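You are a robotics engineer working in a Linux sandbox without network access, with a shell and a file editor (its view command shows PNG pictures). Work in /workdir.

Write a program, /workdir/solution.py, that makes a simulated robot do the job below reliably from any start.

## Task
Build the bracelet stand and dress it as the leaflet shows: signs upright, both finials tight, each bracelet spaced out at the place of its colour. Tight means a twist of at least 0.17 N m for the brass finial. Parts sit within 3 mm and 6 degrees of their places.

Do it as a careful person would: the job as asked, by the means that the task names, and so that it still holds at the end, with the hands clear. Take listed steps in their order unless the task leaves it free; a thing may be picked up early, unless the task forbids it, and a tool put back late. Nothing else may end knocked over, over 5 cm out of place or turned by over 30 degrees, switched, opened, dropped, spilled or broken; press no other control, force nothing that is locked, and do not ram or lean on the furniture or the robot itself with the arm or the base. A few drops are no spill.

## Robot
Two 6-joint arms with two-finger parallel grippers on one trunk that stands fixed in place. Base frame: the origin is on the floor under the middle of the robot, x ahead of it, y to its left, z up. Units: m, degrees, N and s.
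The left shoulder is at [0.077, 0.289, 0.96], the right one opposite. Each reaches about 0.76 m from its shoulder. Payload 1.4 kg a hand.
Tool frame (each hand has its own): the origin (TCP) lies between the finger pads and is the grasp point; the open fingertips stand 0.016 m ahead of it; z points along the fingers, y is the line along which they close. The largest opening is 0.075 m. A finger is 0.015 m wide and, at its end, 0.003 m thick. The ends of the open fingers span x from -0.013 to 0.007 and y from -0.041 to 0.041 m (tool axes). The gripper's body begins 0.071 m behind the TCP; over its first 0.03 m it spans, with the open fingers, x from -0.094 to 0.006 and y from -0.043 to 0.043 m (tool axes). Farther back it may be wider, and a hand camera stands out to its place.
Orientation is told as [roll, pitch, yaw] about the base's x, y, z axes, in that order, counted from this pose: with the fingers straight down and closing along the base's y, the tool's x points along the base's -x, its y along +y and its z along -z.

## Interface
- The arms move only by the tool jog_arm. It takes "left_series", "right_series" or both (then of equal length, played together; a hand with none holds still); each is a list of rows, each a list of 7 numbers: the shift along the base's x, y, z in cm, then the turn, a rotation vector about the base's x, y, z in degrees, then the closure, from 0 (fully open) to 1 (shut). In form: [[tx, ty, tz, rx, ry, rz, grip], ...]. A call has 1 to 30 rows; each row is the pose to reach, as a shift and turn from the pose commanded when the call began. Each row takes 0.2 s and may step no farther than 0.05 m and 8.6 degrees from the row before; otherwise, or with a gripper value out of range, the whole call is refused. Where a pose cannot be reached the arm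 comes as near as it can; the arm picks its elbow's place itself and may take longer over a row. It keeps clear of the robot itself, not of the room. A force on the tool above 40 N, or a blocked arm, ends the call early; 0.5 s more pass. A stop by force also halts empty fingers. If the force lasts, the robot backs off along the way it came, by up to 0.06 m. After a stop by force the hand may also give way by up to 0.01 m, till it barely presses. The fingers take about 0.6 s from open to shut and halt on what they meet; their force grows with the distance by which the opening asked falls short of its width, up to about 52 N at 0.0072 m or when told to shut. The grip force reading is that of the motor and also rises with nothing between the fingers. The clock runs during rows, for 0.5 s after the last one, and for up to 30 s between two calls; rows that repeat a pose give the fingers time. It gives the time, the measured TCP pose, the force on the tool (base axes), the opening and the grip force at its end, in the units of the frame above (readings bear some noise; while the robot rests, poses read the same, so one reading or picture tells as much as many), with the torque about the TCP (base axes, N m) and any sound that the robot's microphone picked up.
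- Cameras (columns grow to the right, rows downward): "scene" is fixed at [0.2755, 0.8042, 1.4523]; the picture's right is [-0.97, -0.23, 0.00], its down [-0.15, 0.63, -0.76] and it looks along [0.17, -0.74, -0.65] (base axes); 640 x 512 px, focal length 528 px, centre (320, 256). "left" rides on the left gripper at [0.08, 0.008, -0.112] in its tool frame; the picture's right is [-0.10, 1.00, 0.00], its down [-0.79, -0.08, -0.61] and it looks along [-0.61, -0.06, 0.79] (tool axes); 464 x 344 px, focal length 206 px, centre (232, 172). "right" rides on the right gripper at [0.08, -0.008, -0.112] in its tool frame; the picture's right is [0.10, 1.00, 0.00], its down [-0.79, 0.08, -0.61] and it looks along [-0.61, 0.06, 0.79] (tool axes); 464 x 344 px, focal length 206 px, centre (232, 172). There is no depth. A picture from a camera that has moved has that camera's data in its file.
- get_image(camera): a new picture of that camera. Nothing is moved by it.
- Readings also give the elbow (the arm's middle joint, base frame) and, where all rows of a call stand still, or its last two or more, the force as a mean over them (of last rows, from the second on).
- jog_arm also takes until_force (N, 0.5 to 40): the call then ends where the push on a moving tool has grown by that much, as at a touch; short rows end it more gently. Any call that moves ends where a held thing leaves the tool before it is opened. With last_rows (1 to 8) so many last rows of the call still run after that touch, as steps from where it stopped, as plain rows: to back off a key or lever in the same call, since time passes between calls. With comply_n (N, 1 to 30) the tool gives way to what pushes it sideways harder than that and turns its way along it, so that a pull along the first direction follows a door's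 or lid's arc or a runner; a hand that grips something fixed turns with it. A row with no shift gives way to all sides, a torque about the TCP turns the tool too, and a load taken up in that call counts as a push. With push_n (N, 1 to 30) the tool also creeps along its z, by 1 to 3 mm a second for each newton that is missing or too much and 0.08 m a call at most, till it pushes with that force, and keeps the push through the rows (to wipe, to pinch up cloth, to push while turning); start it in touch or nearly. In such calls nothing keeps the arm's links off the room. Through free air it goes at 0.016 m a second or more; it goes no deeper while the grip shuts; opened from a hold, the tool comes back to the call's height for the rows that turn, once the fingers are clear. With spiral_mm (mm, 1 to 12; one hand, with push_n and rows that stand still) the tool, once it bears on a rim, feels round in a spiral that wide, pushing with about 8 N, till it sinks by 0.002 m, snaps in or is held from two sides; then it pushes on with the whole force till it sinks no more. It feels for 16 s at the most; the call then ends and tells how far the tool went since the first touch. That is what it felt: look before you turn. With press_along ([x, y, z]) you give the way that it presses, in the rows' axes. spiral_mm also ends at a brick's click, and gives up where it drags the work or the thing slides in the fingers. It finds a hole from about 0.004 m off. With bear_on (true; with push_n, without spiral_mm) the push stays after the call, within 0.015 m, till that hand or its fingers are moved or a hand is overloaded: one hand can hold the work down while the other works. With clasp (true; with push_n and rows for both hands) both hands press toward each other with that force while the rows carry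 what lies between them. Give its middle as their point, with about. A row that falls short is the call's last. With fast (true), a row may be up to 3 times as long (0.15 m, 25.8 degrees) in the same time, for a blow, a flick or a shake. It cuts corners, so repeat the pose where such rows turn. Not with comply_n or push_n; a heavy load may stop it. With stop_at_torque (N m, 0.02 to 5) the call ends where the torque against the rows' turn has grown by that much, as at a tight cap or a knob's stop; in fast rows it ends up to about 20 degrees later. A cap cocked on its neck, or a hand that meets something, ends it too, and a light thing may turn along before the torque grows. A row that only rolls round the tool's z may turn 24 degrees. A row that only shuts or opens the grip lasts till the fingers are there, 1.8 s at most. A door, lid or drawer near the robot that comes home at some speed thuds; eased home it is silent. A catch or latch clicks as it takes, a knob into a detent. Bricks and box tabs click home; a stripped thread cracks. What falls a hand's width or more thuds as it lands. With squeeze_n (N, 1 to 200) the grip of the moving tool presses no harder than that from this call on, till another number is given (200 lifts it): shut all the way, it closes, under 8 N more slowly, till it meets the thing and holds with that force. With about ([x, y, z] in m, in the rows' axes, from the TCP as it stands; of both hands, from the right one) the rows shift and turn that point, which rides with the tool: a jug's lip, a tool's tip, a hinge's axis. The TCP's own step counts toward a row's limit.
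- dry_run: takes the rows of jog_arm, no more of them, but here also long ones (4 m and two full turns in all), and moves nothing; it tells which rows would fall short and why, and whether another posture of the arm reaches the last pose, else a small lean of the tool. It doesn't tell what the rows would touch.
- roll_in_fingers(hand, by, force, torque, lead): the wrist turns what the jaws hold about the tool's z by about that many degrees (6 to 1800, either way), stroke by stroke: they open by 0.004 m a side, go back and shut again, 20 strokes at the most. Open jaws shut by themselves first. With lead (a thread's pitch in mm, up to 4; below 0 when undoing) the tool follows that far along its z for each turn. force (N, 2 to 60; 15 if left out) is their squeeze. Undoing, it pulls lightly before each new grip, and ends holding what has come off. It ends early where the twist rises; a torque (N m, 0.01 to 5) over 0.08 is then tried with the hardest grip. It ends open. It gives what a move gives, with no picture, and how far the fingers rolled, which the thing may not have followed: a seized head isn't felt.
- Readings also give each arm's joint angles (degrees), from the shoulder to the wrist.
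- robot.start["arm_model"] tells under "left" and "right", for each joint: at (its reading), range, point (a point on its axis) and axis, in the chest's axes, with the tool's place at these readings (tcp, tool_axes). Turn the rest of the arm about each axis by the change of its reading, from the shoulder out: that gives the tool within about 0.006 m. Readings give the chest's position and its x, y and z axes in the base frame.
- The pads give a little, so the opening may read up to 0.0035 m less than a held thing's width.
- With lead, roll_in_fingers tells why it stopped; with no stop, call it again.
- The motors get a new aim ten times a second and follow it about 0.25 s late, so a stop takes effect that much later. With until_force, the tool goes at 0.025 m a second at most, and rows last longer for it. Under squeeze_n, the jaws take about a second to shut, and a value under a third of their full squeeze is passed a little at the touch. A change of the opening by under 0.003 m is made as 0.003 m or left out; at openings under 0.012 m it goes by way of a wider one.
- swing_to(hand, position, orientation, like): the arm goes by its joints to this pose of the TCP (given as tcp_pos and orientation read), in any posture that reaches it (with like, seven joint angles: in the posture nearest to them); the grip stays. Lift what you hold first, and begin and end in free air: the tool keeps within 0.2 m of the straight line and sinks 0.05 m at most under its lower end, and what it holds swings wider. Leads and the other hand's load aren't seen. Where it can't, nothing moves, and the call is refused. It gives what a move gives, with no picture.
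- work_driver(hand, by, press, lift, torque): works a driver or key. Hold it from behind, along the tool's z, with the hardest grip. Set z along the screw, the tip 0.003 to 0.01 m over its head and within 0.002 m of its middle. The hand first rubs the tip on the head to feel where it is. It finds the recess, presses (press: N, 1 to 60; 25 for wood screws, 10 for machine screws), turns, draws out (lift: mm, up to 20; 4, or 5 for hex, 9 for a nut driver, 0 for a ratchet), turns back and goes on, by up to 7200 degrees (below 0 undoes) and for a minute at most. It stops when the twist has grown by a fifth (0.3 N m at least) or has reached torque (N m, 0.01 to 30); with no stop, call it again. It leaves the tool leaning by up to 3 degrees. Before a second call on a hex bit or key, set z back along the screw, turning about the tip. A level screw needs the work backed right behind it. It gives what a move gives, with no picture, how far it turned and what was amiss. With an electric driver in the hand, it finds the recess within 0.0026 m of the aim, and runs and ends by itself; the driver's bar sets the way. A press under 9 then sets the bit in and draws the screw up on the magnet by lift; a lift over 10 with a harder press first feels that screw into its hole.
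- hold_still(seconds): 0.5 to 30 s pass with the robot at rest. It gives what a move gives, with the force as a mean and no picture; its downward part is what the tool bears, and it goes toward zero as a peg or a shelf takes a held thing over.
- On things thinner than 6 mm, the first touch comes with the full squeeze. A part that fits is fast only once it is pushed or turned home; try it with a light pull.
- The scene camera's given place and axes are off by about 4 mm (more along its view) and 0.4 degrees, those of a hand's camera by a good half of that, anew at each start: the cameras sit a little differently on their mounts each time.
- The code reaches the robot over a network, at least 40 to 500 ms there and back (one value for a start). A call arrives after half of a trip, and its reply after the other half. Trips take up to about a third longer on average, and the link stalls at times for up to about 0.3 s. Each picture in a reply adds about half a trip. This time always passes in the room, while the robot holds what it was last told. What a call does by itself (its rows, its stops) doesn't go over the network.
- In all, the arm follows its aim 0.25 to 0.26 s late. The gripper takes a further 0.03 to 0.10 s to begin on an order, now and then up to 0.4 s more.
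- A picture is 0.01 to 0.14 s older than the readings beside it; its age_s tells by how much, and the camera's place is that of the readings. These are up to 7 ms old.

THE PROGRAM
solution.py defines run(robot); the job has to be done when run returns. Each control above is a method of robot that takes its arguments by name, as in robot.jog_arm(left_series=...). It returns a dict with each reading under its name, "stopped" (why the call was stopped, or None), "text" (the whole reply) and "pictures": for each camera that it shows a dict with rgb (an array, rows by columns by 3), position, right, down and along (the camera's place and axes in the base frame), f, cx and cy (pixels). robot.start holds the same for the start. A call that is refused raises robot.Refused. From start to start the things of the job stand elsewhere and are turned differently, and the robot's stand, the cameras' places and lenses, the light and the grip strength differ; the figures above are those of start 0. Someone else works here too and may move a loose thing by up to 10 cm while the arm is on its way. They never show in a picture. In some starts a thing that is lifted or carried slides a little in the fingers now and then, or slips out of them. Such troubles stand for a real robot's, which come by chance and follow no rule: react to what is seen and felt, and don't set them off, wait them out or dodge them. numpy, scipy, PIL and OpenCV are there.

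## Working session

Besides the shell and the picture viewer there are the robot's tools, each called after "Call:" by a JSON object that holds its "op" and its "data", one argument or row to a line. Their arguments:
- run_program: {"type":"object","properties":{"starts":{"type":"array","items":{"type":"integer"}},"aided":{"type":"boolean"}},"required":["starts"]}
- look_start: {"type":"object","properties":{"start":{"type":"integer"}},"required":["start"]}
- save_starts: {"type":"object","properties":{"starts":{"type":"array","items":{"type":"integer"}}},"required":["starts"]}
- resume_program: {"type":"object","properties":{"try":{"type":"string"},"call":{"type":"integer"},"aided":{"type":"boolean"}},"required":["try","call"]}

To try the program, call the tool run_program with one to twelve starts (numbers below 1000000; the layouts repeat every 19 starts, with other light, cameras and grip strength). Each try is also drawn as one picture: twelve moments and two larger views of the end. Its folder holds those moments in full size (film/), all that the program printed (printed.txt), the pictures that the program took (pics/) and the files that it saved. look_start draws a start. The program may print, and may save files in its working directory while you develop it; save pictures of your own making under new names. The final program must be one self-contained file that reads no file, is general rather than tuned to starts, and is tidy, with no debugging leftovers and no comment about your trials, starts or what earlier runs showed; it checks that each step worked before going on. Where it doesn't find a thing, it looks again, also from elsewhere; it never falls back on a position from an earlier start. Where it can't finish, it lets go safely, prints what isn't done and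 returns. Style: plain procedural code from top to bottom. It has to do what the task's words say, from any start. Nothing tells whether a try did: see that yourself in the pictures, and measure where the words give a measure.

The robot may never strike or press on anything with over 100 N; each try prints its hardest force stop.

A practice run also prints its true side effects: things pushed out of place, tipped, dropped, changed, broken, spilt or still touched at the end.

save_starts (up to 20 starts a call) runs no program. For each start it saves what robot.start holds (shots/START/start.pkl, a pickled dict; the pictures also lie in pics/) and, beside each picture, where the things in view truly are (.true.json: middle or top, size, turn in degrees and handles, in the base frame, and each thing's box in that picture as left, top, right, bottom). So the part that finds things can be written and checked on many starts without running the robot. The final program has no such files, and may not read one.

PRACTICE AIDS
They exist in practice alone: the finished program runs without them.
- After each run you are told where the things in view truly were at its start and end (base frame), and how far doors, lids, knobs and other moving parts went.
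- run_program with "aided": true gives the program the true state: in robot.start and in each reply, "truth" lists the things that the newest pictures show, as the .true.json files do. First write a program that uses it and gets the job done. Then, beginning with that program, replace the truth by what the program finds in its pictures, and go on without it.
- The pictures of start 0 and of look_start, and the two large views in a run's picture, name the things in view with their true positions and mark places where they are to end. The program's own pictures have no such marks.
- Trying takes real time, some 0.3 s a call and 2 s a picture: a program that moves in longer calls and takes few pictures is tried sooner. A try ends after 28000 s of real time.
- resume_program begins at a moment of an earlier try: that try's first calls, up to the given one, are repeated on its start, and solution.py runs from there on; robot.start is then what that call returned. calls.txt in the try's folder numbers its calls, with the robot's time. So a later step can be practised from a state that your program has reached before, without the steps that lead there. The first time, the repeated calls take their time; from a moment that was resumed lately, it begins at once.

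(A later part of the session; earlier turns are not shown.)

Call:
{"op": "run_program", "data": {
  "starts": [3,5,6,9,12,14,17],
  "aided": true
}}

```text
start 3: the program ran to its end; ended at 633 s after 222 calls; force stops 0; side effects: none; picture: runs/054_start3/film.png
truly, at the start (base frame, m): weighted stand base middle [0.553, 0.125, 0.754], turned 0.0 degrees; short oak post middle [0.605, 0.35, 0.809], turned -90.0 degrees; square brass collar middle [0.724, 0.613, 0.744], turned 103.0 degrees; velvet bar middle [0.424, 0.28, 0.763], turned 0.0 degrees; tall oak post middle [0.605, 0.41, 0.852], turned -90.0 degrees; square brass collar middle [0.652, 0.275, 0.744], turned 32.0 degrees; velvet bar middle [0.492, -0.127, 0.763], turned -91.0 degrees; sign plate middle [0.61, -0.095, 0.773], turned -90.0 degrees; sign plate middle [0.65, -0.095, 0.773], turned -90.0 degrees; sign plate middle [0.57, -0.095, 0.773], turned -90.0 degrees; wide laced bracelet middle [0.385, -0.174, 0.778], turned -90.0 degrees; wide laced bracelet middle [0.362, 0.362, 0.778], turned -92.0 degrees; wide laced bracelet middle [0.537, 0.439, 0.772], turned 26.0 degrees; wide laced bracelet middle [0.355, 0.064, 0.75], turned 12.0 degrees; wide laced bracelet middle [0.363, 0.409, 0.778], turned -92.0 degrees; wide laced bracelet middle [0.438, 0.598, 0.75], turned 164.0 degrees
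truly, at the end (base frame, m): weighted stand base middle [0.41, 0.056, 0.754], turned -89.0 degrees; short oak post middle [0.605, 0.35, 0.809], turned -90.0 degrees; square brass collar middle [0.724, 0.613, 0.744], turned 103.0 degrees; velvet bar middle [0.441, 0.302, 0.763], turned 22.0 degrees; tall oak post middle [0.605, 0.41, 0.852], turned -90.0 degrees; square brass collar middle [0.652, 0.275, 0.744], turned 32.0 degrees; velvet bar middle [0.444, -0.42, 0.763], turned -180.0 degrees; sign plate middle [0.61, -0.095, 0.773], turned -90.0 degrees; sign plate middle [0.65, -0.095, 0.773], turned -90.0 degrees; sign plate middle [0.57, -0.095, 0.773], turned -90.0 degrees; wide laced bracelet middle [0.384, -0.177, 0.78], turned -90.0 degrees; wide laced bracelet middle [0.537, 0.439, 0.772], turned 26.0 degrees; wide laced bracelet middle [0.393, -0.321, 0.75], turned -157.0 degrees; wide laced bracelet middle [0.363, 0.409, 0.778], turned -92.0 degrees; wide laced bracelet middle [0.438, 0.598, 0.75], turned 164.0 degrees; wide laced bracelet middle [0.384, -0.129, 0.78], turned -90.0 degrees
r 2 right [0.493 -0.131 0.763] tool z [0.005 0.173 -0.985]
  seen [-0.1 0.8 0.1 -0.0 -0.0 0.1] 0.6454
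  seen [-0.3 0.1 0.1 -0.0 0.0 -0.0] 0.6296
  at [0.1 -0.6 2.5 0.4 -0.1 -0.1]
  width 0.0456 0.046
  hold [-0.9 -0.1 0.2 0.1 0.1 -0.2] 0.6573 0.4993 0.0456
  down [-1.1 1.4 1.1 0.2 0.2 0.2]
  park purple bracelet right 11 lying [0.397 -0.325]
  take purple bracelet right [0.357 0.060 0.750] tool z [-0.000 -0.000 -1.000]
  seen [-0.5 0.3 -0.0 0.0 -0.1 0.0] 0.5327
  seen [-0.4 -0.0 -0.1 0.0 -0.1 0.2] 0.614
  at [-0.2 -1.4 1.0 0.0 0.1 -0.2]
  width 0.0654 0.065
  hold [-1.5 -0.1 1.1 0.0 -0.6 0.0] 0.6481 0.4226 0.0654
  down [-1.3 0.8 -0.0 -0.2 -0.0 -0.1]
  base [-0.338 0.478 0.016] 0.8
  at [1.7 0.3 2.1 -0.2 -0.6 0.0] left 0.0275 72 72
  width 0.0274 0.0275
  lag [-47.8 0.3 -2.3 1.4 8.0 -4.2]
  lag [-37.9 4.2 -1.4 1.3 7.6 -1.6]
  lag [-12.5 -1.4 1.0 0.2 2.7 0.7]
  lag [-5.0 -2.6 0.7 -0.3 1.5 1.7]
  lag [-4.7 -2.4 1.1 -0.0 1.3 1.8]
  lag [-20.7 -15.5 5.1 -1.2 3.9 0.4]
  lag [-22.1 -15.9 4.7 -1.9 3.9 0.1]
  base [4.0 1.4 0.2] 0.68
@ 1 face call 209 shot 73 cpu 67
  slide [0.386 0.046 0.296] [0.404 0.050 0.000] {}
  base [0.465 0.467 0.061] 0.77
  at [-1.4 1.2 -1.5 -0.1 0.3 0.0] left 0.0635 5 5
  width 0.0635 0.0635
  lag [11.3 4.3 1.7 -0.3 -1.2 1.4]
  base [-2.2 -0.1 -0.0] 0.8
@ 2 face call 220 shot 75 cpu 67
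  slide [0.4 0.1 1.3] [0.404 0.050 0.000] {'tray 2': 1}
@ 3 step black sign call 220 shot 75 cpu 69
black sign: no spot to put the black sign
@ 4 step black sign call 220 shot 75 cpu 70
black sign: no spot to put the black sign
@ 5 step black sign call 220 shot 75 cpu 71
black sign: no spot to put the black sign
@ 6 step black sign call 220 shot 75 cpu 72
black sign: no spot to put the black sign
@ 7 step black sign call 220 shot 75 cpu 72
black sign: no spot to put the black sign
@ 8 step black sign call 220 shot 75 cpu 73
black sign: no spot to put the black sign
@ 9 step black sign call 220 shot 75 cpu 74
black sign: no spot to put the black sign
@ 10 step black sign call 220 shot 75 cpu 75
black sign: no spot to put the black sign
@ 11 step black sign call 220 shot 75 cpu 76
black sign: no spot to put the black sign
@ 12 step black sign call 220 shot 75 cpu 77
black sign: no spot to put the black sign
Not done: black sign, red sign, cream sign, tall post, short post, collar, collar, bar, bar, finial, finial, yellow bracelet, teal bracelet, purple bracelet, orange bracelet, white bracelet, red bracelet, blue bracelet, green bracelet
END calls 222 cpu 78

start 5: the program ran to its end; ended at 1931 s after 752 calls; force stops 0; side effects: none; picture: runs/054_start5/film.png
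truly, at the start (base frame, m): weighted stand base middle [0.41, 0.049, 0.754], turned 122.0 degrees; short oak post middle [0.505, 0.25, 0.809], turned -90.0 degrees; square brass collar middle [0.649, 0.455, 0.744], turned -122.0 degrees; velvet bar middle [0.367, 0.341, 0.763], turned -87.0 degrees; tall oak post middle [0.505, 0.31, 0.852], turned -90.0 degrees; square brass collar middle [0.435, 0.439, 0.744], turned -6.0 degrees; velvet bar middle [0.399, -0.253, 0.763], turned -88.0 degrees; sign plate middle [0.51, -0.195, 0.773], turned -90.0 degrees; sign plate middle [0.55, -0.195, 0.773], turned -90.0 degrees; sign plate middle [0.47, -0.195, 0.773], turned -90.0 degrees; wide laced bracelet middle [0.291, -0.278, 0.778], turned -90.0 degrees; wide laced bracelet middle [0.258, 0.242, 0.778], turned -88.0 degrees; wide laced bracelet middle [0.254, 0.338, 0.778], turned -88.0 degrees; wide laced bracelet middle [0.291, -0.182, 0.778], turned -90.0 degrees; wide laced bracelet middle [0.256, 0.29, 0.778], turned -88.0 degrees; wide laced bracelet middle [0.307, 0.541, 0.75], turned -140.0 degrees
truly, at the end (base frame, m): weighted stand base middle [0.358, 0.002, 0.754], turned -90.0 degrees; short oak post middle [0.329, 0.0, 0.81], turned -90.0 degrees; square brass collar middle [0.424, 0.001, 0.772], turned 90.0 degrees; velvet bar middle [0.329, -0.002, 0.84], turned 90.0 degrees; tall oak post middle [0.424, 0.002, 0.852], turned -90.0 degrees; square brass collar middle [0.328, 0.002, 0.772], turned -90.0 degrees; velvet bar middle [0.423, 0.002, 0.925], turned -90.0 degrees; sign plate middle [0.272, 0.066, 0.773], turned -90.0 degrees; sign plate middle [0.272, 0.001, 0.773], turned -90.0 degrees; sign plate middle [0.272, -0.063, 0.773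], turned -90.0 degrees; wide laced bracelet middle [0.264, -0.269, 0.78], turned -101.0 degrees; wide laced bracelet middle [0.258, 0.242, 0.778], turned -88.0 degrees; wide laced bracelet middle [0.254, 0.338, 0.778], turned -88.0 degrees; wide laced bracelet middle [0.284, -0.175, 0.78], turned -102.0 degrees; wide laced bracelet middle [0.256, 0.29, 0.778], turned -88.0 degrees; wide laced bracelet middle [0.307, 0.541, 0.75], turned -140.0 degrees
e [0.2 -0.2 0.8 -0.3 -0.1 -0.2] 0.6871
  ways [1.5 inf 1.2 1.2]
  catch [-1.000 1.000] [-3.5 2.0 -0.7]
     .. [-7.4 3.5 -9.3] [-10.5 -9.6 0.1]
     .. [-2.4 -2.5 -8.0] [-10.2 -9.4 0.4]
     .. [-1.5 -5.1 -5.9] [-10.3 0.9 -0.4]
     .. [-2.0 -5.6 -10.0] [-0.7 1.1 0.1]
  sunk [2.7 -4.4 -0.7 -0.9 -0.5 0.1]
  hold [-0.6 -0.0 -0.3 0.0 -0.3 0.0] 0.3016 0.2359 0.0238
  base [-0.9 1.0 -0.2 -0.0 0.1 0.0] 0.7949 75
  mate [-3.4 1.3 0.1 -0.2 -0.2 0.3] 0.5019
  pull [-0.4 1.0 8.8 0.2 -0.0 0.1] 0.2136 0.3237
  sunk [-1.2 -3.4 -1.7 -1.1 0.2 0.0]
  tighten right [105.0 55.0 5.0 -45.0]
  base [0.0 0.0 0.0 0.0 0.0 0.0] 0.4444 33
  mate [-0.7 0.3 0.4 -0.4 -0.1 0.4] 0.5557
finial: it isn't between the fingers
@ 40 step finial call 702 shot 178 cpu 117
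  tighten right [105.0 55.0 5.0 -45.0]
  base [0.0 0.0 0.0 0.0 0.0 0.0] 0.5278 33
  mate [-0.4 0.3 0.3 0.2 -0.2 0.7] 0.3758
finial: it isn't between the fingers
@ 41 step finial call 708 shot 179 cpu 118
  tighten right [105.0 55.0 5.0 -45.0]
  base [0.0 0.0 0.0 0.0 0.0 0.0] 0.5556 33
  mate [0.5 0.2 0.4 0.3 -0.2 0.5] 0.3856
finial: it isn't between the fingers
@ 42 step finial call 714 shot 180 cpu 118
  tighten right [105.0 55.0 5.0 -45.0]
  base [0.1 0.1 -0.0 0.0 -0.0 0.1] 0.6216 34
  mate [0.1 0.3 0.4 0.2 -0.4 0.6] 0.4205
finial: it isn't between the fingers
@ 43 step finial call 720 shot 181 cpu 118
  tighten right [105.0 55.0 5.0 -45.0]
  base [0.0 0.0 0.0 0.0 0.0 0.0] 0.5263 35
  mate [-0.2 -0.2 0.1 0.1 -0.2 0.8] 0.3887
finial: it isn't between the fingers
@ 44 step finial call 726 shot 182 cpu 118
  tighten right [105.0 55.0 5.0 -45.0]
  base [0.0 0.0 0.0 0.0 0.0 0.0] 0.4865 34
  mate [0.6 -0.3 0.1 0.1 -0.2 0.7] 0.4049
finial: it isn't between the fingers
@ 45 step finial call 732 shot 183 cpu 118
  tighten right [105.0 55.0 5.0 -45.0]
  base [0.0 0.0 0.0 0.0 0.0 0.0] 0.5405 34
  mate [0.2 -0.7 -0.2 0.2 0.1 0.7] 0.3694
finial: it isn't between the fingers
@ 46 step finial call 738 shot 184 cpu 118
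  tighten right [105.0 55.0 5.0 -45.0]
  base [0.0 0.0 0.0 0.0 0.0 0.0] 0.6 32
  mate [0.6 0.5 0.2 0.1 0.2 0.3] 0.3238
finial: it isn't between the fingers
@ 47 step finial call 744 shot 185 cpu 119
  tighten right [105.0 55.0 5.0 -45.0]
  base [0.0 0.0 0.0 0.0 0.0 0.0] 0.5526 35
  mate [0.5 0.0 0.1 0.1 0.1 0.3] 0.314
finial: it isn't between the fingers
Not done: finial, finial, yellow bracelet, teal bracelet, purple bracelet, orange bracelet, white bracelet, red bracelet, blue bracelet, green bracelet
END calls 752 cpu 119

start 6: the program ran to its end; ended at 656 s after 244 calls; force stops 0; side effects: none; picture: runs/054_start6/film.png
truly, at the start (base frame, m): weighted stand base middle [0.547, 0.094, 0.754], turned 177.0 degrees; short oak post middle [0.555, 0.3, 0.809], turned -90.0 degrees; square brass collar middle [0.493, 0.637, 0.744], turned -112.0 degrees; velvet bar middle [0.471, 0.376, 0.763], turned 94.0 degrees; tall oak post middle [0.555, 0.36, 0.852], turned -90.0 degrees; square brass collar middle [0.651, 0.461, 0.744], turned 35.0 degrees; velvet bar middle [0.445, -0.198, 0.763], turned -93.0 degrees; sign plate middle [0.56, -0.145, 0.773], turned -90.0 degrees; sign plate middle [0.6, -0.145, 0.773], turned -90.0 degrees; sign plate middle [0.52, -0.145, 0.773], turned -90.0 degrees; wide laced bracelet middle [0.358, -0.207, 0.778], turned -85.0 degrees; wide laced bracelet middle [0.341, 0.193, 0.778], turned -92.0 degrees; wide laced bracelet middle [0.345, 0.289, 0.778], turned -92.0 degrees; wide laced bracelet middle [0.329, 0.04, 0.75], turned -153.0 degrees; wide laced bracelet middle [0.343, 0.241, 0.778], turned -92.0 degrees; wide laced bracelet middle [0.36, 0.464, 0.75], turned -140.0 degrees
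truly, at the end (base frame, m): weighted stand base middle [0.341, 0.059, 0.754], turned -90.0 degrees; short oak post middle [0.555, 0.3, 0.809], turned -90.0 degrees; square brass collar middle [0.493, 0.637, 0.744], turned -112.0 degrees; velvet bar middle [0.471, 0.376, 0.763], turned 94.0 degrees; tall oak post middle [0.555, 0.361, 0.852], turned -90.0 degrees; square brass collar middle [0.651, 0.461, 0.744], turned 35.0 degrees; velvet bar middle [0.414, -0.302, 0.763], turned -158.0 degrees; sign plate middle [0.56, -0.145, 0.773], turned -90.0 degrees; sign plate middle [0.6, -0.145, 0.773], turned -90.0 degrees; sign plate middle [0.52, -0.145, 0.773], turned -90.0 degrees; wide laced bracelet middle [0.358, -0.207, 0.778], turned -85.0 degrees; wide laced bracelet middle [0.347, 0.544, 0.774], turned 91.0 degrees; wide laced bracelet middle [0.345, 0.289, 0.778], turned -92.0 degrees; wide laced bracelet middle [0.364, -0.45, 0.75], turned 151.0 degrees; wide laced bracelet middle [0.343, 0.241, 0.778], turned -92.0 degrees; wide laced bracelet middle [0.36, 0.464, 0.75], turned -140.0 degrees
0 0.2 -1.5]
  lag [-0.5 -2.5 -0.6 0.1 0.3 -3.1]
  base [-0.1 -2.7 -1.6] 0.82
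@ 1 face call 192 shot 70 cpu 68
  slide [0.5 0.0 -12.0] [0.364 0.050 0.000] {'tray 1': 13, 'tray 2': 15}
  base [0.2 -1.6 -0.1] 0.75
  at [0.4 1.3 0.6 -0.1 -0.1 0.2] left 0.0635 29 29
  width 0.0636 0.0635
  lag [-20.1 2.8 -4.2 1.8 3.1 -0.4]
  lag [-22.1 5.5 -4.3 2.0 3.4 -0.3]
  lag [-23.4 9.5 -4.4 2.5 3.8 0.3]
  base [3.3 -0.5 0.4] 0.7
@ 2 face call 206 shot 72 cpu 68
  slide [0.344 0.059 0.732] [0.364 0.060 0.000] {}
  base [0.714 -0.464 0.038] 0.6
  at [-0.1 -0.4 0.5 -0.1 -0.3 0.0] left 0.0275 6 6
  width 0.0273 0.0275
  lag [37.5 0.9 -8.9 -1.1 -7.2 0.6]
  base [-3.9 -0.6 -0.8] 0.56
@ 3 face call 217 shot 74 cpu 68
  slide [0.398 0.060 -0.093] [0.364 0.060 0.000] {}
  base [0.341 0.788 0.125] 0.72
  at [-1.2 0.4 -0.4 0.1 0.2 -0.1] left 0.0635 8 8
  width 0.0636 0.0635
  lag [-14.7 4.0 -2.9 1.6 2.2 -0.1]
  base [3.2 -1.7 0.3] 0.72
@ 4 face call 228 shot 76 cpu 69
  slide [0.352 0.062 0.263] [0.364 0.060 0.000] {'tray 2': 0}
  park teal bracelet left 3 upright [0.357 0.550]
  take teal bracelet left [0.351 0.196 0.778] tool z [-0.000 -0.001 -1.000]
  seen [1.0 -0.8 -0.0 0.0 0.0 0.8] 0.5147
  seen [0.4 -0.1 -0.2 -0.0 0.0 0.3] 0.5162
  at [-2.2 0.1 -0.9 0.1 0.3 -0.0]
  width 0.0647 0.065
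  hold [-0.6 -0.0 0.5 0.0 0.2 -0.4] 0.5745 0.5423 0.0647
  down [-1.4 -1.2 -0.7 -0.1 0.1 -0.2]
@ 5 step black sign call 243 shot 79 cpu 75
black sign: no spot to put the black sign
@ 6 step black sign call 243 shot 79 cpu 76
black sign: no spot to put the black sign
@ 7 step black sign call 243 shot 79 cpu 77
black sign: no spot to put the black sign
@ 8 step black sign call 243 shot 79 cpu 78
black sign: no spot to put the black sign
@ 9 step black sign call 243 shot 79 cpu 79
black sign: no spot to put the black sign
@ 10 step black sign call 243 shot 79 cpu 80
black sign: no spot to put the black sign
@ 11 step black sign call 243 shot 79 cpu 81
black sign: no spot to put the black sign
@ 12 step black sign call 243 shot 79 cpu 82
black sign: no spot to put the black sign
@ 13 step black sign call 243 shot 79 cpu 83
black sign: no spot to put the black sign
@ 14 step black sign call 243 shot 79 cpu 84
black sign: no spot to put the black sign
Not done: black sign, red sign, cream sign, tall post, short post, collar, collar, bar, bar, finial, finial, yellow bracelet, teal bracelet, purple bracelet, orange bracelet, white bracelet, red bracelet, blue bracelet, green bracelet
END calls 244 cpu 85

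start 9: the program ran to its end; ended at 1246 s after 536 calls; force stops 0; side effects: bar sign cream is still touched; picture: runs/054_start9/film.png
truly, at the start (base frame, m): weighted stand base middle [0.321, 0.006, 0.754], turned -24.0 degrees; short oak post middle [0.455, 0.2, 0.809], turned -90.0 degrees; square brass collar middle [0.538, 0.313, 0.744], turned -162.0 degrees; velvet bar middle [0.371, 0.417, 0.763], turned -109.0 degrees; tall oak post middle [0.455, 0.26, 0.852], turned -90.0 degrees; square brass collar middle [0.345, 0.211, 0.744], turned 115.0 degrees; velvet bar middle [0.54, -0.187, 0.763], turned 91.0 degrees; sign plate middle [0.46, -0.245, 0.773], turned -90.0 degrees; sign plate middle [0.5, -0.245, 0.773], turned -90.0 degrees; sign plate middle [0.42, -0.245, 0.773], turned -90.0 degrees; wide laced bracelet middle [0.295, -0.277, 0.778], turned -89.0 degrees; wide laced bracelet middle [0.207, 0.22, 0.778], turned -94.0 degrees; wide laced bracelet middle [0.214, 0.316, 0.778], turned -94.0 degrees; wide laced bracelet middle [0.203, -0.281, 0.772], turned -21.0 degrees; wide laced bracelet middle [0.211, 0.268, 0.778], turned -94.0 degrees; wide laced bracelet middle [0.239, 0.474, 0.75], turned 7.0 degrees
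truly, at the end (base frame, m): weighted stand base middle [0.36, 0.007, 0.754], turned -89.0 degrees; short oak post middle [0.455, 0.2, 0.809], turned -90.0 degrees; square brass collar middle [0.538, 0.313, 0.744], turned -162.0 degrees; velvet bar middle [0.371, 0.417, 0.763], turned -109.0 degrees; tall oak post middle [0.455, 0.26, 0.852], turned -90.0 degrees; square brass collar middle [0.345, 0.211, 0.744], turned 115.0 degrees; velvet bar middle [0.54, -0.187, 0.763], turned 91.0 degrees; sign plate middle [0.308, 0.073, 0.819], turned -90.0 degrees; sign plate middle [0.275, 0.006, 0.773], turned -89.0 degrees; sign plate middle [0.275, -0.058, 0.773], turned -89.0 degrees; wide laced bracelet middle [0.295, -0.277, 0.778], turned -89.0 degrees; wide laced bracelet middle [0.207, 0.22, 0.778], turned -94.0 degrees; wide laced bracelet middle [0.214, 0.316, 0.778], turned -94.0 degrees; wide laced bracelet middle [0.203, -0.281, 0.772], turned -21.0 degrees; wide laced bracelet middle [0.211, 0.268, 0.778], turned -94.0 degrees; wide laced bracelet middle [0.239, 0.474, 0.75], turned 7.0 degrees
 hover cream sign call 479 shot 118 cpu 83
  hold [-0.1 -0.0 0.1 0.0 -0.1 -0.1] 0.006082 0.004203 0.0528
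  base [1.5 -0.7 0.0 0.0 -0.0 -0.1] 0.9605 149
  ways [1.1 1.4 inf inf]
  catch [1.000 1.000] [-1.0 -2.3 4.3]
     .. [-4.0 -5.3 -10.5] [-8.7 14.4 0.0]
     .. [11.4 18.4 -6.0] [-4.6 12.0 -0.0]
  hold [1.0 -0.0 -0.8 0.0 1.8 -0.0] 0.1253 0.01656 0.0528
  base [0.7 0.3 0.1 0.0 -0.1 0.0] 0.9542 150
  ways [1.0 1.3 inf inf]
  catch [1.000 -1.000] [-1.5 3.0 2.6]
     .. [-4.3 -1.3 -9.4] [7.3 14.5 -0.2]
     .. [4.2 -15.1 -12.8] [5.5 13.4 -0.4]
  hold [-0.2 -0.0 0.1 0.0 -0.3 -0.0] 0.0211 0.01407 0.0528
  base [0.6 0.4 -0.0 0.1 -0.1 0.1] 0.9737 149
  ways [1.0 1.3 inf inf]
  catch [1.000 1.000] [-1.4 -1.9 4.0]
     .. [-4.6 -5.9 -11.6] [-8.7 14.4 -0.0]
     .. [11.7 18.5 -7.2] [-4.4 11.7 0.1]
  hold [1.3 -0.0 -1.0 0.0 2.4 -0.0] 0.1147 0.005361 0.0528
  base [0.8 -0.3 0.0 0.0 -0.1 -0.1] 0.961 151
  ways [1.0 1.4 inf inf]
  catch [1.000 -1.000] [-1.6 1.9 2.7]
     .. [-3.9 -1.4 -8.7] [7.3 14.4 -0.2]
     .. [4.6 -15.4 -12.2] [5.5 13.3 -0.3]
cream sign: no spot to put the cream sign
@ 26 step cream sign call 507 shot 122 cpu 86
@ 27 hover cream sign call 508 shot 122 cpu 86
  hold [0.0 -0.0 -0.1 0.0 0.0 -0.1] 0.01922 0.01506 0.0528
  base [1.2 0.1 -0.0 0.0 -0.1 0.0] 0.9605 149
  ways [1.0 1.3 inf inf]
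  catch [1.000 1.000] [-1.1 -1.7 5.2]
     .. [-3.8 -4.7 -10.4] [-8.5 14.3 -0.2]
     .. [11.4 18.5 -7.3] [-4.5 11.8 0.1]
  hold [1.0 -0.0 -0.7 0.0 1.8 -0.1] 0.1084 0.003235 0.0528
  base [1.5 -0.7 0.1 0.1 -0.1 -0.1] 0.9533 147
  ways [1.1 1.4 inf inf]
  catch [1.000 -1.000] [0.2 2.9 3.3]
     .. [-3.4 -0.8 -8.4] [7.6 14.4 -0.2]
     .. [3.6 -17.4 -13.6] [5.2 13.4 -0.4]
  hold [0.1 -0.0 -0.1 0.0 0.1 -0.1] -0.003318 -0.00643 0.0528
  base [0.2 0.4 0.0 0.0 -0.1 0.1] 0.9608 150
  ways [1.0 1.3 inf inf]
  catch [1.000 1.000] [-1.4 -2.4 3.7]
     .. [-2.9 -6.5 -10.8] [-8.7 14.4 -0.5]
     .. [11.7 15.6 -8.0] [-4.9 12.1 -0.3]
  hold [1.1 -0.0 -0.8 0.0 1.9 -0.1] 0.1404 0.01395 0.0528
  base [0.7 0.5 0.1 0.1 -0.1 0.1] 0.9673 150
  ways [1.0 1.3 inf inf]
  catch [1.000 -1.000] [-0.3 3.3 2.7]
     .. [-4.2 -2.6 -10.8] [7.2 14.5 -0.5]
     .. [3.7 -15.9 -13.1] [5.3 13.4 -0.3]
cream sign: no spot to put the cream sign
no spot to put the cream sign
Not done: cream sign, tall post, short post, collar, collar, bar, bar, finial, finial, yellow bracelet, teal bracelet, purple bracelet, orange bracelet, white bracelet, red bracelet, blue bracelet, green bracelet
END calls 536 cpu 92

start 12: the program ran to its end; ended at 1124 s after 409 calls; force stops 0; side effects: none; picture: runs/054_start12/film.png
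truly, at the start (base frame, m): weighted stand base middle [0.446, 0.121, 0.754], turned -178.0 degrees; short oak post middle [0.605, 0.3, 0.809], turned -90.0 degrees; square brass collar middle [0.756, 0.316, 0.744], turned 127.0 degrees; velvet bar middle [0.553, 0.404, 0.763], turned -92.0 degrees; tall oak post middle [0.605, 0.36, 0.852], turned -90.0 degrees; square brass collar middle [0.63, 0.508, 0.744], turned -39.0 degrees; velvet bar middle [0.483, -0.177, 0.763], turned -93.0 degrees; sign plate middle [0.61, -0.145, 0.773], turned -90.0 degrees; sign plate middle [0.65, -0.145, 0.773], turned -90.0 degrees; sign plate middle [0.57, -0.145, 0.773], turned -90.0 degrees; wide laced bracelet middle [0.387, -0.228, 0.778], turned -96.0 degrees; wide laced bracelet middle [0.357, 0.321, 0.772], turned 176.0 degrees; wide laced bracelet middle [0.44, 0.426, 0.778], turned -84.0 degrees; wide laced bracelet middle [0.325, -0.049, 0.75], turned -89.0 degrees; wide laced bracelet middle [0.445, 0.378, 0.778], turned -84.0 degrees; wide laced bracelet middle [0.383, 0.568, 0.75], turned -82.0 degrees
truly, at the end (base frame, m): weighted stand base middle [0.457, 0.02, 0.754], turned -85.0 degrees; short oak post middle [0.605, 0.3, 0.809], turned -90.0 degrees; square brass collar middle [0.756, 0.316, 0.744], turned 127.0 degrees; velvet bar middle [0.553, 0.404, 0.763], turned -92.0 degrees; tall oak post middle [0.605, 0.36, 0.852], turned -90.0 degrees; square brass collar middle [0.63, 0.508, 0.744], turned -39.0 degrees; velvet bar middle [0.469, -0.372, 0.763], turned -112.0 degrees; sign plate middle [0.61, -0.145, 0.773], turned -90.0 degrees; sign plate middle [0.65, -0.145, 0.773], turned -90.0 degrees; sign plate middle [0.57, -0.145, 0.773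], turned -90.0 degrees; wide laced bracelet middle [0.412, -0.272, 0.78], turned -117.0 degrees; wide laced bracelet middle [0.357, 0.321, 0.772], turned 176.0 degrees; wide laced bracelet middle [0.44, 0.426, 0.778], turned -84.0 degrees; wide laced bracelet middle [0.344, -0.424, 0.75], turned 133.0 degrees; wide laced bracelet middle [0.445, 0.378, 0.778], turned -84.0 degrees; wide laced bracelet middle [0.383, 0.568, 0.75], turned -82.0 degrees
0.76
  at [-0.1 0.4 -0.4 0.0 0.0 -0.1] right 0.0635 10 10
  width 0.0635 0.0635
  lag [-4.3 46.2 0.6 8.1 0.4 4.7]
  base [0.1 -3.4 -0.5] 0.7
@ 11 face call 305 shot 87 cpu 66
  slide [0.4 0.0 4.2] [0.404 0.000 0.000] {}
  base [-1.1 0.6 0.1] 0.68
  at [-1.9 1.4 6.6 0.2 0.2 0.0] left 0.0635 10 10
  width 0 0.0635
base: its wall isn't between the fingers
@ 12 face call 314 shot 88 cpu 66
  slide [0.4 0.0 4.3] [0.404 0.000 0.000] {}
  base [0.747 -0.065 0.028] 0.71
  at [-1.5 1.1 -1.1 0.2 0.1 0.2] left 0.0635 10 10
  width 0.0635 0.0635
  lag [-1.3 -42.6 0.4 -8.0 0.2 -4.7]
  base [-0.3 2.2 0.4] 0.74
@ 13 face call 325 shot 90 cpu 66
  slide [0.4 -0.0 -4.3] [0.404 0.000 0.000] {}
  base [0.794 0.145 -0.059] 0.77
  at [-0.6 -0.6 -1.0 0.1 0.1 0.1] right 0.0635 10 10
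  width 0.0635 0.0635
  lag [-2.3 46.8 0.6 8.2 0.3 4.9]
  base [-0.8 -3.1 -0.4] 0.74
@ 14 face call 339 shot 92 cpu 67
  slide [0.4 0.0 4.5] [0.404 0.000 0.000] {}
  base [-0.212 -0.255 0.010] 0.71
  at [-2.5 2.4 6.6 0.2 0.3 0.0] left 0.0635 10 10
  width 0 0.0635
base: its wall isn't between the fingers
@ 15 face call 348 shot 93 cpu 67
  slide [0.4 0.0 4.5] [0.404 0.000 0.000] {}
  base [-0.559 -0.842 -0.111] 0.73
  at [-0.2 1.1 -0.6 0.1 0.1 0.2] left 0.0635 10 10
  width 0.0635 0.0635
  lag [-0.8 -45.0 0.5 -8.1 0.2 -4.6]
  base [1.3 4.4 0.5] 0.75
@ 16 face call 359 shot 95 cpu 67
  slide [0.4 -0.0 -4.0] [0.404 0.000 0.000] {}
  base [0.528 0.429 -0.026] 0.76
  at [-0.5 -0.3 -0.1 0.0 -0.0 0.1] right 0.0635 10 10
  width 0.0635 0.0635
  lag [-5.4 47.8 0.4 8.4 0.6 5.8]
  base [0.4 -4.2 -0.5] 0.71
@ 17 face call 373 shot 97 cpu 68
  slide [0.4 0.0 5.2] [0.404 0.000 0.000] {}
  base [-0.943 0.368 0.038] 0.7
  at [0.2 1.4 -1.0 0.2 0.2 0.1] left 0.0635 11 11
  width 0.0635 0.0635
  lag [1.1 -43.5 1.1 -8.0 -0.1 -4.4]
  base [0.1 2.4 0.4] 0.74
@ 18 face call 387 shot 99 cpu 68
  slide [0.4 -0.0 -4.0] [0.404 0.000 0.000] {}
  base [1.2 0.7 0.0] 0.77
  at [-0.2 0.1 0.5 0.1 -0.1 -0.1] right 0.0635 10 10
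  width 0.0635 0.0635
  lag [-4.4 46.8 0.1 8.5 0.5 5.1]
  base [-0.6 -3.4 -0.6] 0.72
@ 19 face call 401 shot 101 cpu 68
  slide [0.4 0.0 4.6] [0.404 0.000 0.000] {}
  base [0.152 0.156 -0.299] 0.13
base: it isn't where it was
the base didn't slide into place
Not done: black sign, red sign, cream sign, tall post, short post, collar, collar, bar, bar, finial, finial, yellow bracelet, teal bracelet, purple bracelet, orange bracelet, white bracelet, red bracelet, blue bracelet, green bracelet
END calls 409 cpu 68

start 14: the program ran to its end; ended at 449 s after 169 calls; force stops 0; side effects: bar collar low is still touched; picture: runs/054_start14/film.png
truly, at the start (base frame, m): weighted stand base middle [0.462, -0.028, 0.754], turned -93.0 degrees; short oak post middle [0.505, 0.2, 0.809], turned -90.0 degrees; square brass collar middle [0.527, 0.123, 0.744], turned 81.0 degrees; velvet bar middle [0.414, 0.377, 0.763], turned -92.0 degrees; tall oak post middle [0.505, 0.26, 0.852], turned -90.0 degrees; square brass collar middle [0.617, 0.362, 0.744], turned 33.0 degrees; velvet bar middle [0.382, -0.334, 0.763], turned -91.0 degrees; sign plate middle [0.51, -0.245, 0.773], turned -90.0 degrees; sign plate middle [0.55, -0.245, 0.773], turned -90.0 degrees; sign plate middle [0.47, -0.245, 0.773], turned -90.0 degrees; wide laced bracelet middle [0.285, -0.324, 0.778], turned -90.0 degrees; wide laced bracelet middle [0.259, 0.051, 0.75], turned 97.0 degrees; wide laced bracelet middle [0.298, 0.337, 0.778], turned -88.0 degrees; wide laced bracelet middle [0.251, -0.077, 0.75], turned 101.0 degrees; wide laced bracelet middle [0.417, 0.146, 0.75], turned 131.0 degrees; wide laced bracelet middle [0.297, 0.385, 0.778], turned -88.0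 degrees
truly, at the end (base frame, m): weighted stand base middle [0.398, -0.007, 0.754], turned -91.0 degrees; short oak post middle [0.505, 0.2, 0.809], turned -90.0 degrees; square brass collar middle [0.524, 0.123, 0.778], turned 81.0 degrees; velvet bar middle [0.414, 0.377, 0.763], turned -92.0 degrees; tall oak post middle [0.505, 0.26, 0.852], turned -90.0 degrees; square brass collar middle [0.617, 0.362, 0.744], turned 33.0 degrees; velvet bar middle [0.382, -0.334, 0.763], turned -91.0 degrees; sign plate middle [0.51, -0.245, 0.773], turned -90.0 degrees; sign plate middle [0.55, -0.245, 0.773], turned -90.0 degrees; wide laced bracelet middle [0.285, -0.324, 0.778], turned -90.0 degrees; wide laced bracelet middle [0.259, 0.051, 0.75], turned 97.0 degrees; wide laced bracelet middle [0.298, 0.337, 0.778], turned -88.0 degrees; wide laced bracelet middle [0.251, -0.077, 0.75], turned 101.0 degrees; wide laced bracelet middle [0.417, 0.146, 0.75], turned 131.0 degrees; wide laced bracelet middle [0.297, 0.385, 0.778], turned -88.0 degrees; wide laced bracelet middle [0.21, -0.223, 0.75], turned -154.0 degrees
.550]
blue bracelet: no free way for the left arm
  park collar 2 left 0 upright [0.314 0.550]
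red bracelet: no free way for the left arm
  park collar 2 left 0 upright [0.314 0.550]
red bracelet: no free way for the left arm
  park collar 2 left 0 upright [0.314 0.550]
red bracelet: no free way for the left arm
  park collar 2 left 0 upright [0.314 0.550]
orange bracelet: no free way for the left arm
  park collar 2 left 0 upright [0.314 0.550]
orange bracelet: no free way for the left arm
  park collar 2 left 0 upright [0.314 0.550]
orange bracelet: no free way for the left arm
  park collar 2 left 0 upright [0.314 0.550]
white bracelet: no free way for the left arm
  park collar 2 left 0 upright [0.314 0.550]
white bracelet: no free way for the left arm
  park collar 2 left 0 upright [0.314 0.550]
white bracelet: no free way for the left arm
@ 2 step black sign call 169 shot 67 cpu 406
  park collar 2 left 0 upright [0.314 0.550]
black sign: no free way for the left arm
@ 3 step black sign call 169 shot 67 cpu 415
  park collar 2 left 0 upright [0.314 0.550]
black sign: no free way for the left arm
@ 4 step black sign call 169 shot 67 cpu 426
  park collar 2 left 0 upright [0.314 0.550]
black sign: no free way for the left arm
@ 5 step black sign call 169 shot 67 cpu 437
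  park collar 2 left 0 upright [0.314 0.550]
black sign: no free way for the left arm
@ 6 step black sign call 169 shot 67 cpu 448
  park collar 2 left 0 upright [0.314 0.550]
black sign: no free way for the left arm
@ 7 step black sign call 169 shot 67 cpu 459
  park collar 2 left 0 upright [0.314 0.550]
black sign: no free way for the left arm
@ 8 step black sign call 169 shot 67 cpu 469
  park collar 2 left 0 upright [0.314 0.550]
black sign: no free way for the left arm
@ 9 step black sign call 169 shot 67 cpu 479
  park collar 2 left 0 upright [0.314 0.550]
black sign: no free way for the left arm
@ 10 step black sign call 169 shot 67 cpu 489
  park collar 2 left 0 upright [0.314 0.550]
black sign: no free way for the left arm
@ 11 step black sign call 169 shot 67 cpu 499
  park collar 2 left 0 upright [0.314 0.550]
black sign: no free way for the left arm
  park collar 2 left 0 upright [0.314 0.550]
no free way for the left arm
Not done: black sign, red sign, cream sign, tall post, short post, collar, collar, bar, bar, finial, finial, yellow bracelet, teal bracelet, purple bracelet, orange bracelet, white bracelet, red bracelet, blue bracelet, green bracelet
END calls 169 cpu 522

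start 17: the program ran to its end; ended at 1031 s after 405 calls; force stops 0; side effects: none; picture: runs/054_start17/film.png
truly, at the start (base frame, m): weighted stand base middle [0.477, 0.057, 0.754], turned -166.0 degrees; short oak post middle [0.605, 0.25, 0.809], turned -90.0 degrees; square brass collar middle [0.67, 0.04, 0.744], turned -85.0 degrees; velvet bar middle [0.484, 0.409, 0.763], turned 89.0 degrees; tall oak post middle [0.605, 0.31, 0.852], turned -90.0 degrees; square brass collar middle [0.552, 0.323, 0.744], turned -20.0 degrees; velvet bar middle [0.51, -0.279, 0.763], turned -84.0 degrees; sign plate middle [0.61, -0.195, 0.773], turned -90.0 degrees; sign plate middle [0.65, -0.195, 0.773], turned -90.0 degrees; sign plate middle [0.57, -0.195, 0.773], turned -90.0 degrees; wide laced bracelet middle [0.387, -0.266, 0.778], turned -81.0 degrees; wide laced bracelet middle [0.371, 0.234, 0.778], turned -100.0 degrees; wide laced bracelet middle [0.387, 0.329, 0.778], turned -100.0 degrees; wide laced bracelet middle [0.373, -0.171, 0.778], turned -81.0 degrees; wide laced bracelet middle [0.379, 0.282, 0.778], turned -100.0 degrees; wide laced bracelet middle [0.384, 0.48, 0.75], turned 22.0 degrees
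truly, at the end (base frame, m): weighted stand base middle [0.405, -0.039, 0.754], turned -93.0 degrees; short oak post middle [0.605, 0.25, 0.809], turned -90.0 degrees; square brass collar middle [0.67, 0.04, 0.744], turned -85.0 degrees; velvet bar middle [0.484, 0.409, 0.763], turned 89.0 degrees; tall oak post middle [0.605, 0.31, 0.852], turned -90.0 degrees; square brass collar middle [0.552, 0.323, 0.744], turned -20.0 degrees; velvet bar middle [0.51, -0.279, 0.763], turned -84.0 degrees; sign plate middle [0.61, -0.195, 0.773], turned -90.0 degrees; sign plate middle [0.65, -0.195, 0.773], turned -90.0 degrees; sign plate middle [0.57, -0.195, 0.773], turned -90.0 degrees; wide laced bracelet middle [0.387, -0.269, 0.78], turned -81.0 degrees; wide laced bracelet middle [0.371, 0.234, 0.778], turned -100.0 degrees; wide laced bracelet middle [0.373, -0.174, 0.78], turned -81.0 degrees; wide laced bracelet middle [0.38, -0.221, 0.78], turned -81.0 degrees; wide laced bracelet middle [0.391, -0.397, 0.75], turned 107.0 degrees; brass finial middle [0.62, -0.348, 0.751], turned -178.0 degrees
all isn't between the fingers
@ 11 face call 288 shot 84 cpu 60
  slide [0.4 -0.0 -4.8] [0.404 0.000 0.000] {}
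  base [-1.4 1.0 0.2] 0.75
  at [0.7 -1.7 -0.3 -0.0 -0.1 -0.2] right 0.0635 10 10
  width 0.0635 0.0635
  lag [-0.4 47.8 0.5 8.7 0.2 4.6]
  base [0.3 -2.6 -0.6] 0.78
@ 12 face call 299 shot 86 cpu 60
  slide [0.4 0.0 4.0] [0.404 0.000 0.000] {}
  base [0.9 -1.9 -0.0] 0.7
  at [1.3 0.6 -1.3 0.0 0.1 0.1] left 0.0635 11 11
  width 0.0635 0.0635
  lag [0.8 -43.8 1.0 -8.0 -0.1 -4.6]
  base [-0.3 2.6 0.6] 0.72
@ 13 face call 313 shot 88 cpu 61
  slide [0.4 -0.0 -4.0] [0.404 0.000 0.000] {}
  base [1.6 2.4 0.1] 0.79
  at [-1.1 -1.8 -1.0 -0.2 0.1 -0.2] right 0.0635 10 10
  width 0.0635 0.0635
  lag [-2.6 46.8 0.6 8.3 0.2 4.8]
  base [-0.3 -3.4 -0.6] 0.76
@ 14 face call 327 shot 90 cpu 61
  slide [0.4 0.0 4.2] [0.404 0.000 0.000] {}
  base [0.3 -1.3 0.0] 0.69
  at [1.4 1.1 -1.3 -0.1 0.1 0.2] left 0.0635 10 10
  width 0.0635 0.0635
  lag [1.5 -43.4 1.1 -8.2 -0.2 -4.8]
  base [0.2 2.1 0.6] 0.7
@ 15 face call 341 shot 92 cpu 61
  slide [0.4 -0.0 -4.2] [0.404 0.000 0.000] {}
  base [1.3 2.1 0.1] 0.76
  at [0.9 -0.9 0.3 -0.1 0.1 0.0] right 0.0635 10 10
  width 0.0635 0.0635
  lag [-2.4 49.1 0.4 8.6 0.3 5.0]
  base [0.9 -3.3 -0.5] 0.77
@ 16 face call 355 shot 94 cpu 62
  slide [0.4 0.0 4.5] [0.404 0.000 0.000] {}
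  base [0.234 -0.939 0.083] 0.66
  at [0.9 1.1 -0.9 -0.0 0.1 -0.0] left 0.0635 11 11
  width 0.0635 0.0635
  lag [1.3 -43.6 1.0 -8.2 0.1 -4.8]
  base [1.2 3.6 0.6] 0.7
@ 17 face call 369 shot 96 cpu 62
  slide [0.4 -0.0 -4.2] [0.404 0.000 0.000] {}
  base [0.2 1.3 -0.1] 0.78
  at [1.0 -1.0 -0.7 -0.0 0.1 -0.2] right 0.0635 10 10
  width 0.0635 0.0635
  lag [-1.0 44.4 0.8 8.1 -0.0 4.1]
  base [1.3 -4.1 -0.8] 0.76
@ 18 face call 383 shot 98 cpu 62
  slide [0.4 0.0 3.4] [0.404 0.000 0.000] {}
  base [0.434 -0.902 0.142] 0.7
  at [0.3 2.2 6.0 0.3 0.0 0.2] left 0.0635 10 10
  width 0 0.0635
base: its wall isn't between the fingers
@ 19 face call 392 shot 99 cpu 63
  slide [0.4 0.0 3.5] [0.404 0.000 0.000] {}
  base [0.192 -0.117 -0.066] 0.71
  at [0.7 1.4 -1.2 0.2 0.1 0.1] left 0.0635 10 10
  width 0.0635 0.0635
  lag [-0.1 -43.6 0.9 -8.0 -0.0 -3.9]
  base [0.2 3.0 0.7] 0.69
the base didn't slide into place
Not done: black sign, red sign, cream sign, tall post, short post, collar, collar, bar, bar, finial, finial, yellow bracelet, teal bracelet, purple bracelet, orange bracelet, white bracelet, red bracelet, blue bracelet, green bracelet
END calls 405 cpu 63
```

```bash
cd /workdir; for s in 3 6 12; do echo == $s; grep -E "slide|lag|  at .* (left|right)|^base" runs/054_start$s/printed.txt | head -34 | cut -c1-130; done; echo == 14; head -24 runs/054_start14/printed.txt | cut -c1-130
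```

```text
== 3
  slide [0.6 0.1 89.9] [0.404 0.060 0.000] {'bar 1': 8, 'bar 2': 45, 'tray 2': 5, 'purple bracelet': 101}
  at [1.7 0.3 2.1 -0.2 -0.6 0.0] left 0.0275 72 72
  lag [-47.8 0.3 -2.3 1.4 8.0 -4.2]
  lag [-37.9 4.2 -1.4 1.3 7.6 -1.6]
  lag [-12.5 -1.4 1.0 0.2 2.7 0.7]
  lag [-5.0 -2.6 0.7 -0.3 1.5 1.7]
  lag [-4.7 -2.4 1.1 -0.0 1.3 1.8]
  lag [-20.7 -15.5 5.1 -1.2 3.9 0.4]
  lag [-22.1 -15.9 4.7 -1.9 3.9 0.1]
  slide [0.386 0.046 0.296] [0.404 0.050 0.000] {}
  at [-1.4 1.2 -1.5 -0.1 0.3 0.0] left 0.0635 5 5
  lag [11.3 4.3 1.7 -0.3 -1.2 1.4]
  slide [0.4 0.1 1.3] [0.404 0.050 0.000] {'tray 2': 1}
== 6
  slide [0.6 0.1 -92.6] [0.364 0.050 0.000] {'bar 2': 24, 'rack': 1, 'tray 1': 2, 'tray 2': 39, 'purple bracelet': 113}
  at [1.0 1.1 1.7 0.0 -0.3 0.1] left 0.0635 52 83
  lag [-30.9 -12.8 1.1 -0.7 4.8 -3.8]
  lag [-11.5 -3.5 0.3 -0.7 1.8 -2.5]
  lag [-4.9 -4.0 -0.1 -0.6 0.6 -1.6]
  lag [-1.7 -2.5 -0.5 -0.0 0.2 -1.5]
  lag [-0.5 -2.5 -0.6 0.1 0.3 -3.1]
  slide [0.5 0.0 -12.0] [0.364 0.050 0.000] {'tray 1': 13, 'tray 2': 15}
  at [0.4 1.3 0.6 -0.1 -0.1 0.2] left 0.0635 29 29
  lag [-20.1 2.8 -4.2 1.8 3.1 -0.4]
  lag [-22.1 5.5 -4.3 2.0 3.4 -0.3]
  lag [-23.4 9.5 -4.4 2.5 3.8 0.3]
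  slide [0.344 0.059 0.732] [0.364 0.060 0.000] {}
  at [-0.1 -0.4 0.5 -0.1 -0.3 0.0] left 0.0275 6 6
  lag [37.5 0.9 -8.9 -1.1 -7.2 0.6]
  slide [0.398 0.060 -0.093] [0.364 0.060 0.000] {}
  at [-1.2 0.4 -0.4 0.1 0.2 -0.1] left 0.0635 8 8
  lag [-14.7 4.0 -2.9 1.6 2.2 -0.1]
  slide [0.352 0.062 0.263] [0.364 0.060 0.000] {'tray 2': 0}
== 12
  slide [0.4 0.1 -88.3] [0.404 0.000 0.000] {'bar 2': 53, 'purple bracelet': 68}
  at [1.3 0.7 3.0 0.3 -0.5 0.0] right 0.0275 64 64
  lag [-24.8 -32.8 -9.9 -5.6 5.7 0.1]
  lag [-23.9 -26.5 -9.3 -5.3 4.7 0.4]
  lag [-11.5 -4.5 -1.2 -1.1 2.5 -1.1]
  lag [-5.0 2.7 0.6 0.1 1.3 -1.3]
  lag [-3.0 1.3 -0.3 0.1 0.6 -0.5]
  lag [-0.5 -29.2 -1.0 -4.5 1.0 1.1]
  slide [0.4 -0.0 -1.4] [0.404 0.000 0.000] {}
  at [-0.4 -0.6 -0.8 0.1 -0.1 -0.0] right 0.0635 6 6
  lag [-3.6 45.8 1.0 8.0 0.2 4.4]
  slide [0.4 0.0 3.8] [0.404 0.000 0.000] {}
  at [-0.8 0.8 -1.3 0.1 0.1 0.1] left 0.0635 10 10
  lag [0.5 -37.4 0.7 -7.3 -0.1 -4.2]
  slide [0.4 -0.0 -3.6] [0.404 0.000 0.000] {}
  at [-0.6 -0.7 0.2 -0.1 0.1 0.0] right 0.0635 9 9
  lag [-2.8 45.0 0.6 8.3 0.4 4.7]
  slide [0.4 0.0 4.3] [0.404 0.000 0.000] {}
  at [-0.7 1.1 -0.9 0.2 0.2 0.1] left 0.0635 10 10
  lag [-0.2 -43.1 0.6 -7.9 0.1 -4.5]
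  slide [0.4 -0.0 -4.0] [0.404 0.000 0.000] {}
  at [-1.4 -1.8 6.6 -0.5 -0.0 -0.1] right 0.0635 10 10
base: its wall isn't between the fingers
  slide [0.4 -0.0 -4.1] [0.404 0.000 0.000] {}
  at [-0.9 -0.4 -0.7 -0.2 0.1 0.1] right 0.0635 10 10
  lag [-4.0 46.5 0.4 8.3 0.6 5.2]
  slide [0.4 0.0 5.0] [0.404 0.000 0.000] {}
  at [-1.6 1.4 6.4 0.2 0.3 0.1] left 0.0635 11 11
base: its wall isn't between the fingers
  slide [0.4 0.0 5.1] [0.404 0.000 0.000] {}
  at [-2.2 1.7 6.8 0.2 0.2 -0.0] left 0.0635 11 11
base: its wall isn't between the fingers
  slide [0.4 0.0 5.3] [0.404 0.000 0.000] {}
  at [0.2 1.3 -0.5 0.1 0.1 0.1] left 0.0635 11 11
== 14
@ 0 face call 143 shot 62 cpu 68
  slide [0.5 -0.0 -3.0] [0.400 -0.010 0.000] {}
  base [0.148 0.269 0.104] 0.81
  at [-0.4 0.5 -0.1 0.2 -0.1 0.1] right 0.0635 13 13
  width 0.0636 0.0635
  lag [-15.6 4.5 -3.2 -0.3 1.9 0.3]
  lag [-14.8 4.1 -3.2 -0.0 2.2 0.1]
  base [2.2 0.6 -0.6] 0.73
@ 1 face call 157 shot 64 cpu 69
  slide [0.387 -0.005 -0.454] [0.390 -0.010 0.000] {}
  park collar 2 left 4 upright [0.314 0.550]
  take collar 2 left [0.517 0.124 0.744] tool z [0.171 -0.027 -0.985]
  seen [0.2 0.3 -0.2 0.0 0.0 0.1] 0.8148
  seen [0.2 0.1 -0.0 0.0 0.0 -0.2] 0.7961
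  at [0.9 -0.7 2.3 -0.0 -0.1 -0.0]
  width 0.0389 0.04
  hold [-0.9 -0.0 0.2 -0.0 0.2 -0.1] 0.7974 0.4885 0.0389
collar 2: no free way for the left arm
  park collar 2 left 0 upright [0.314 0.550]
collar 2: no free way for the left arm
  park collar 2 left 0 upright [0.314 0.550]
collar 2: no free way for the left arm
  park collar 2 left 0 upright [0.314 0.550]
finial 1: no free way for the left arm
```

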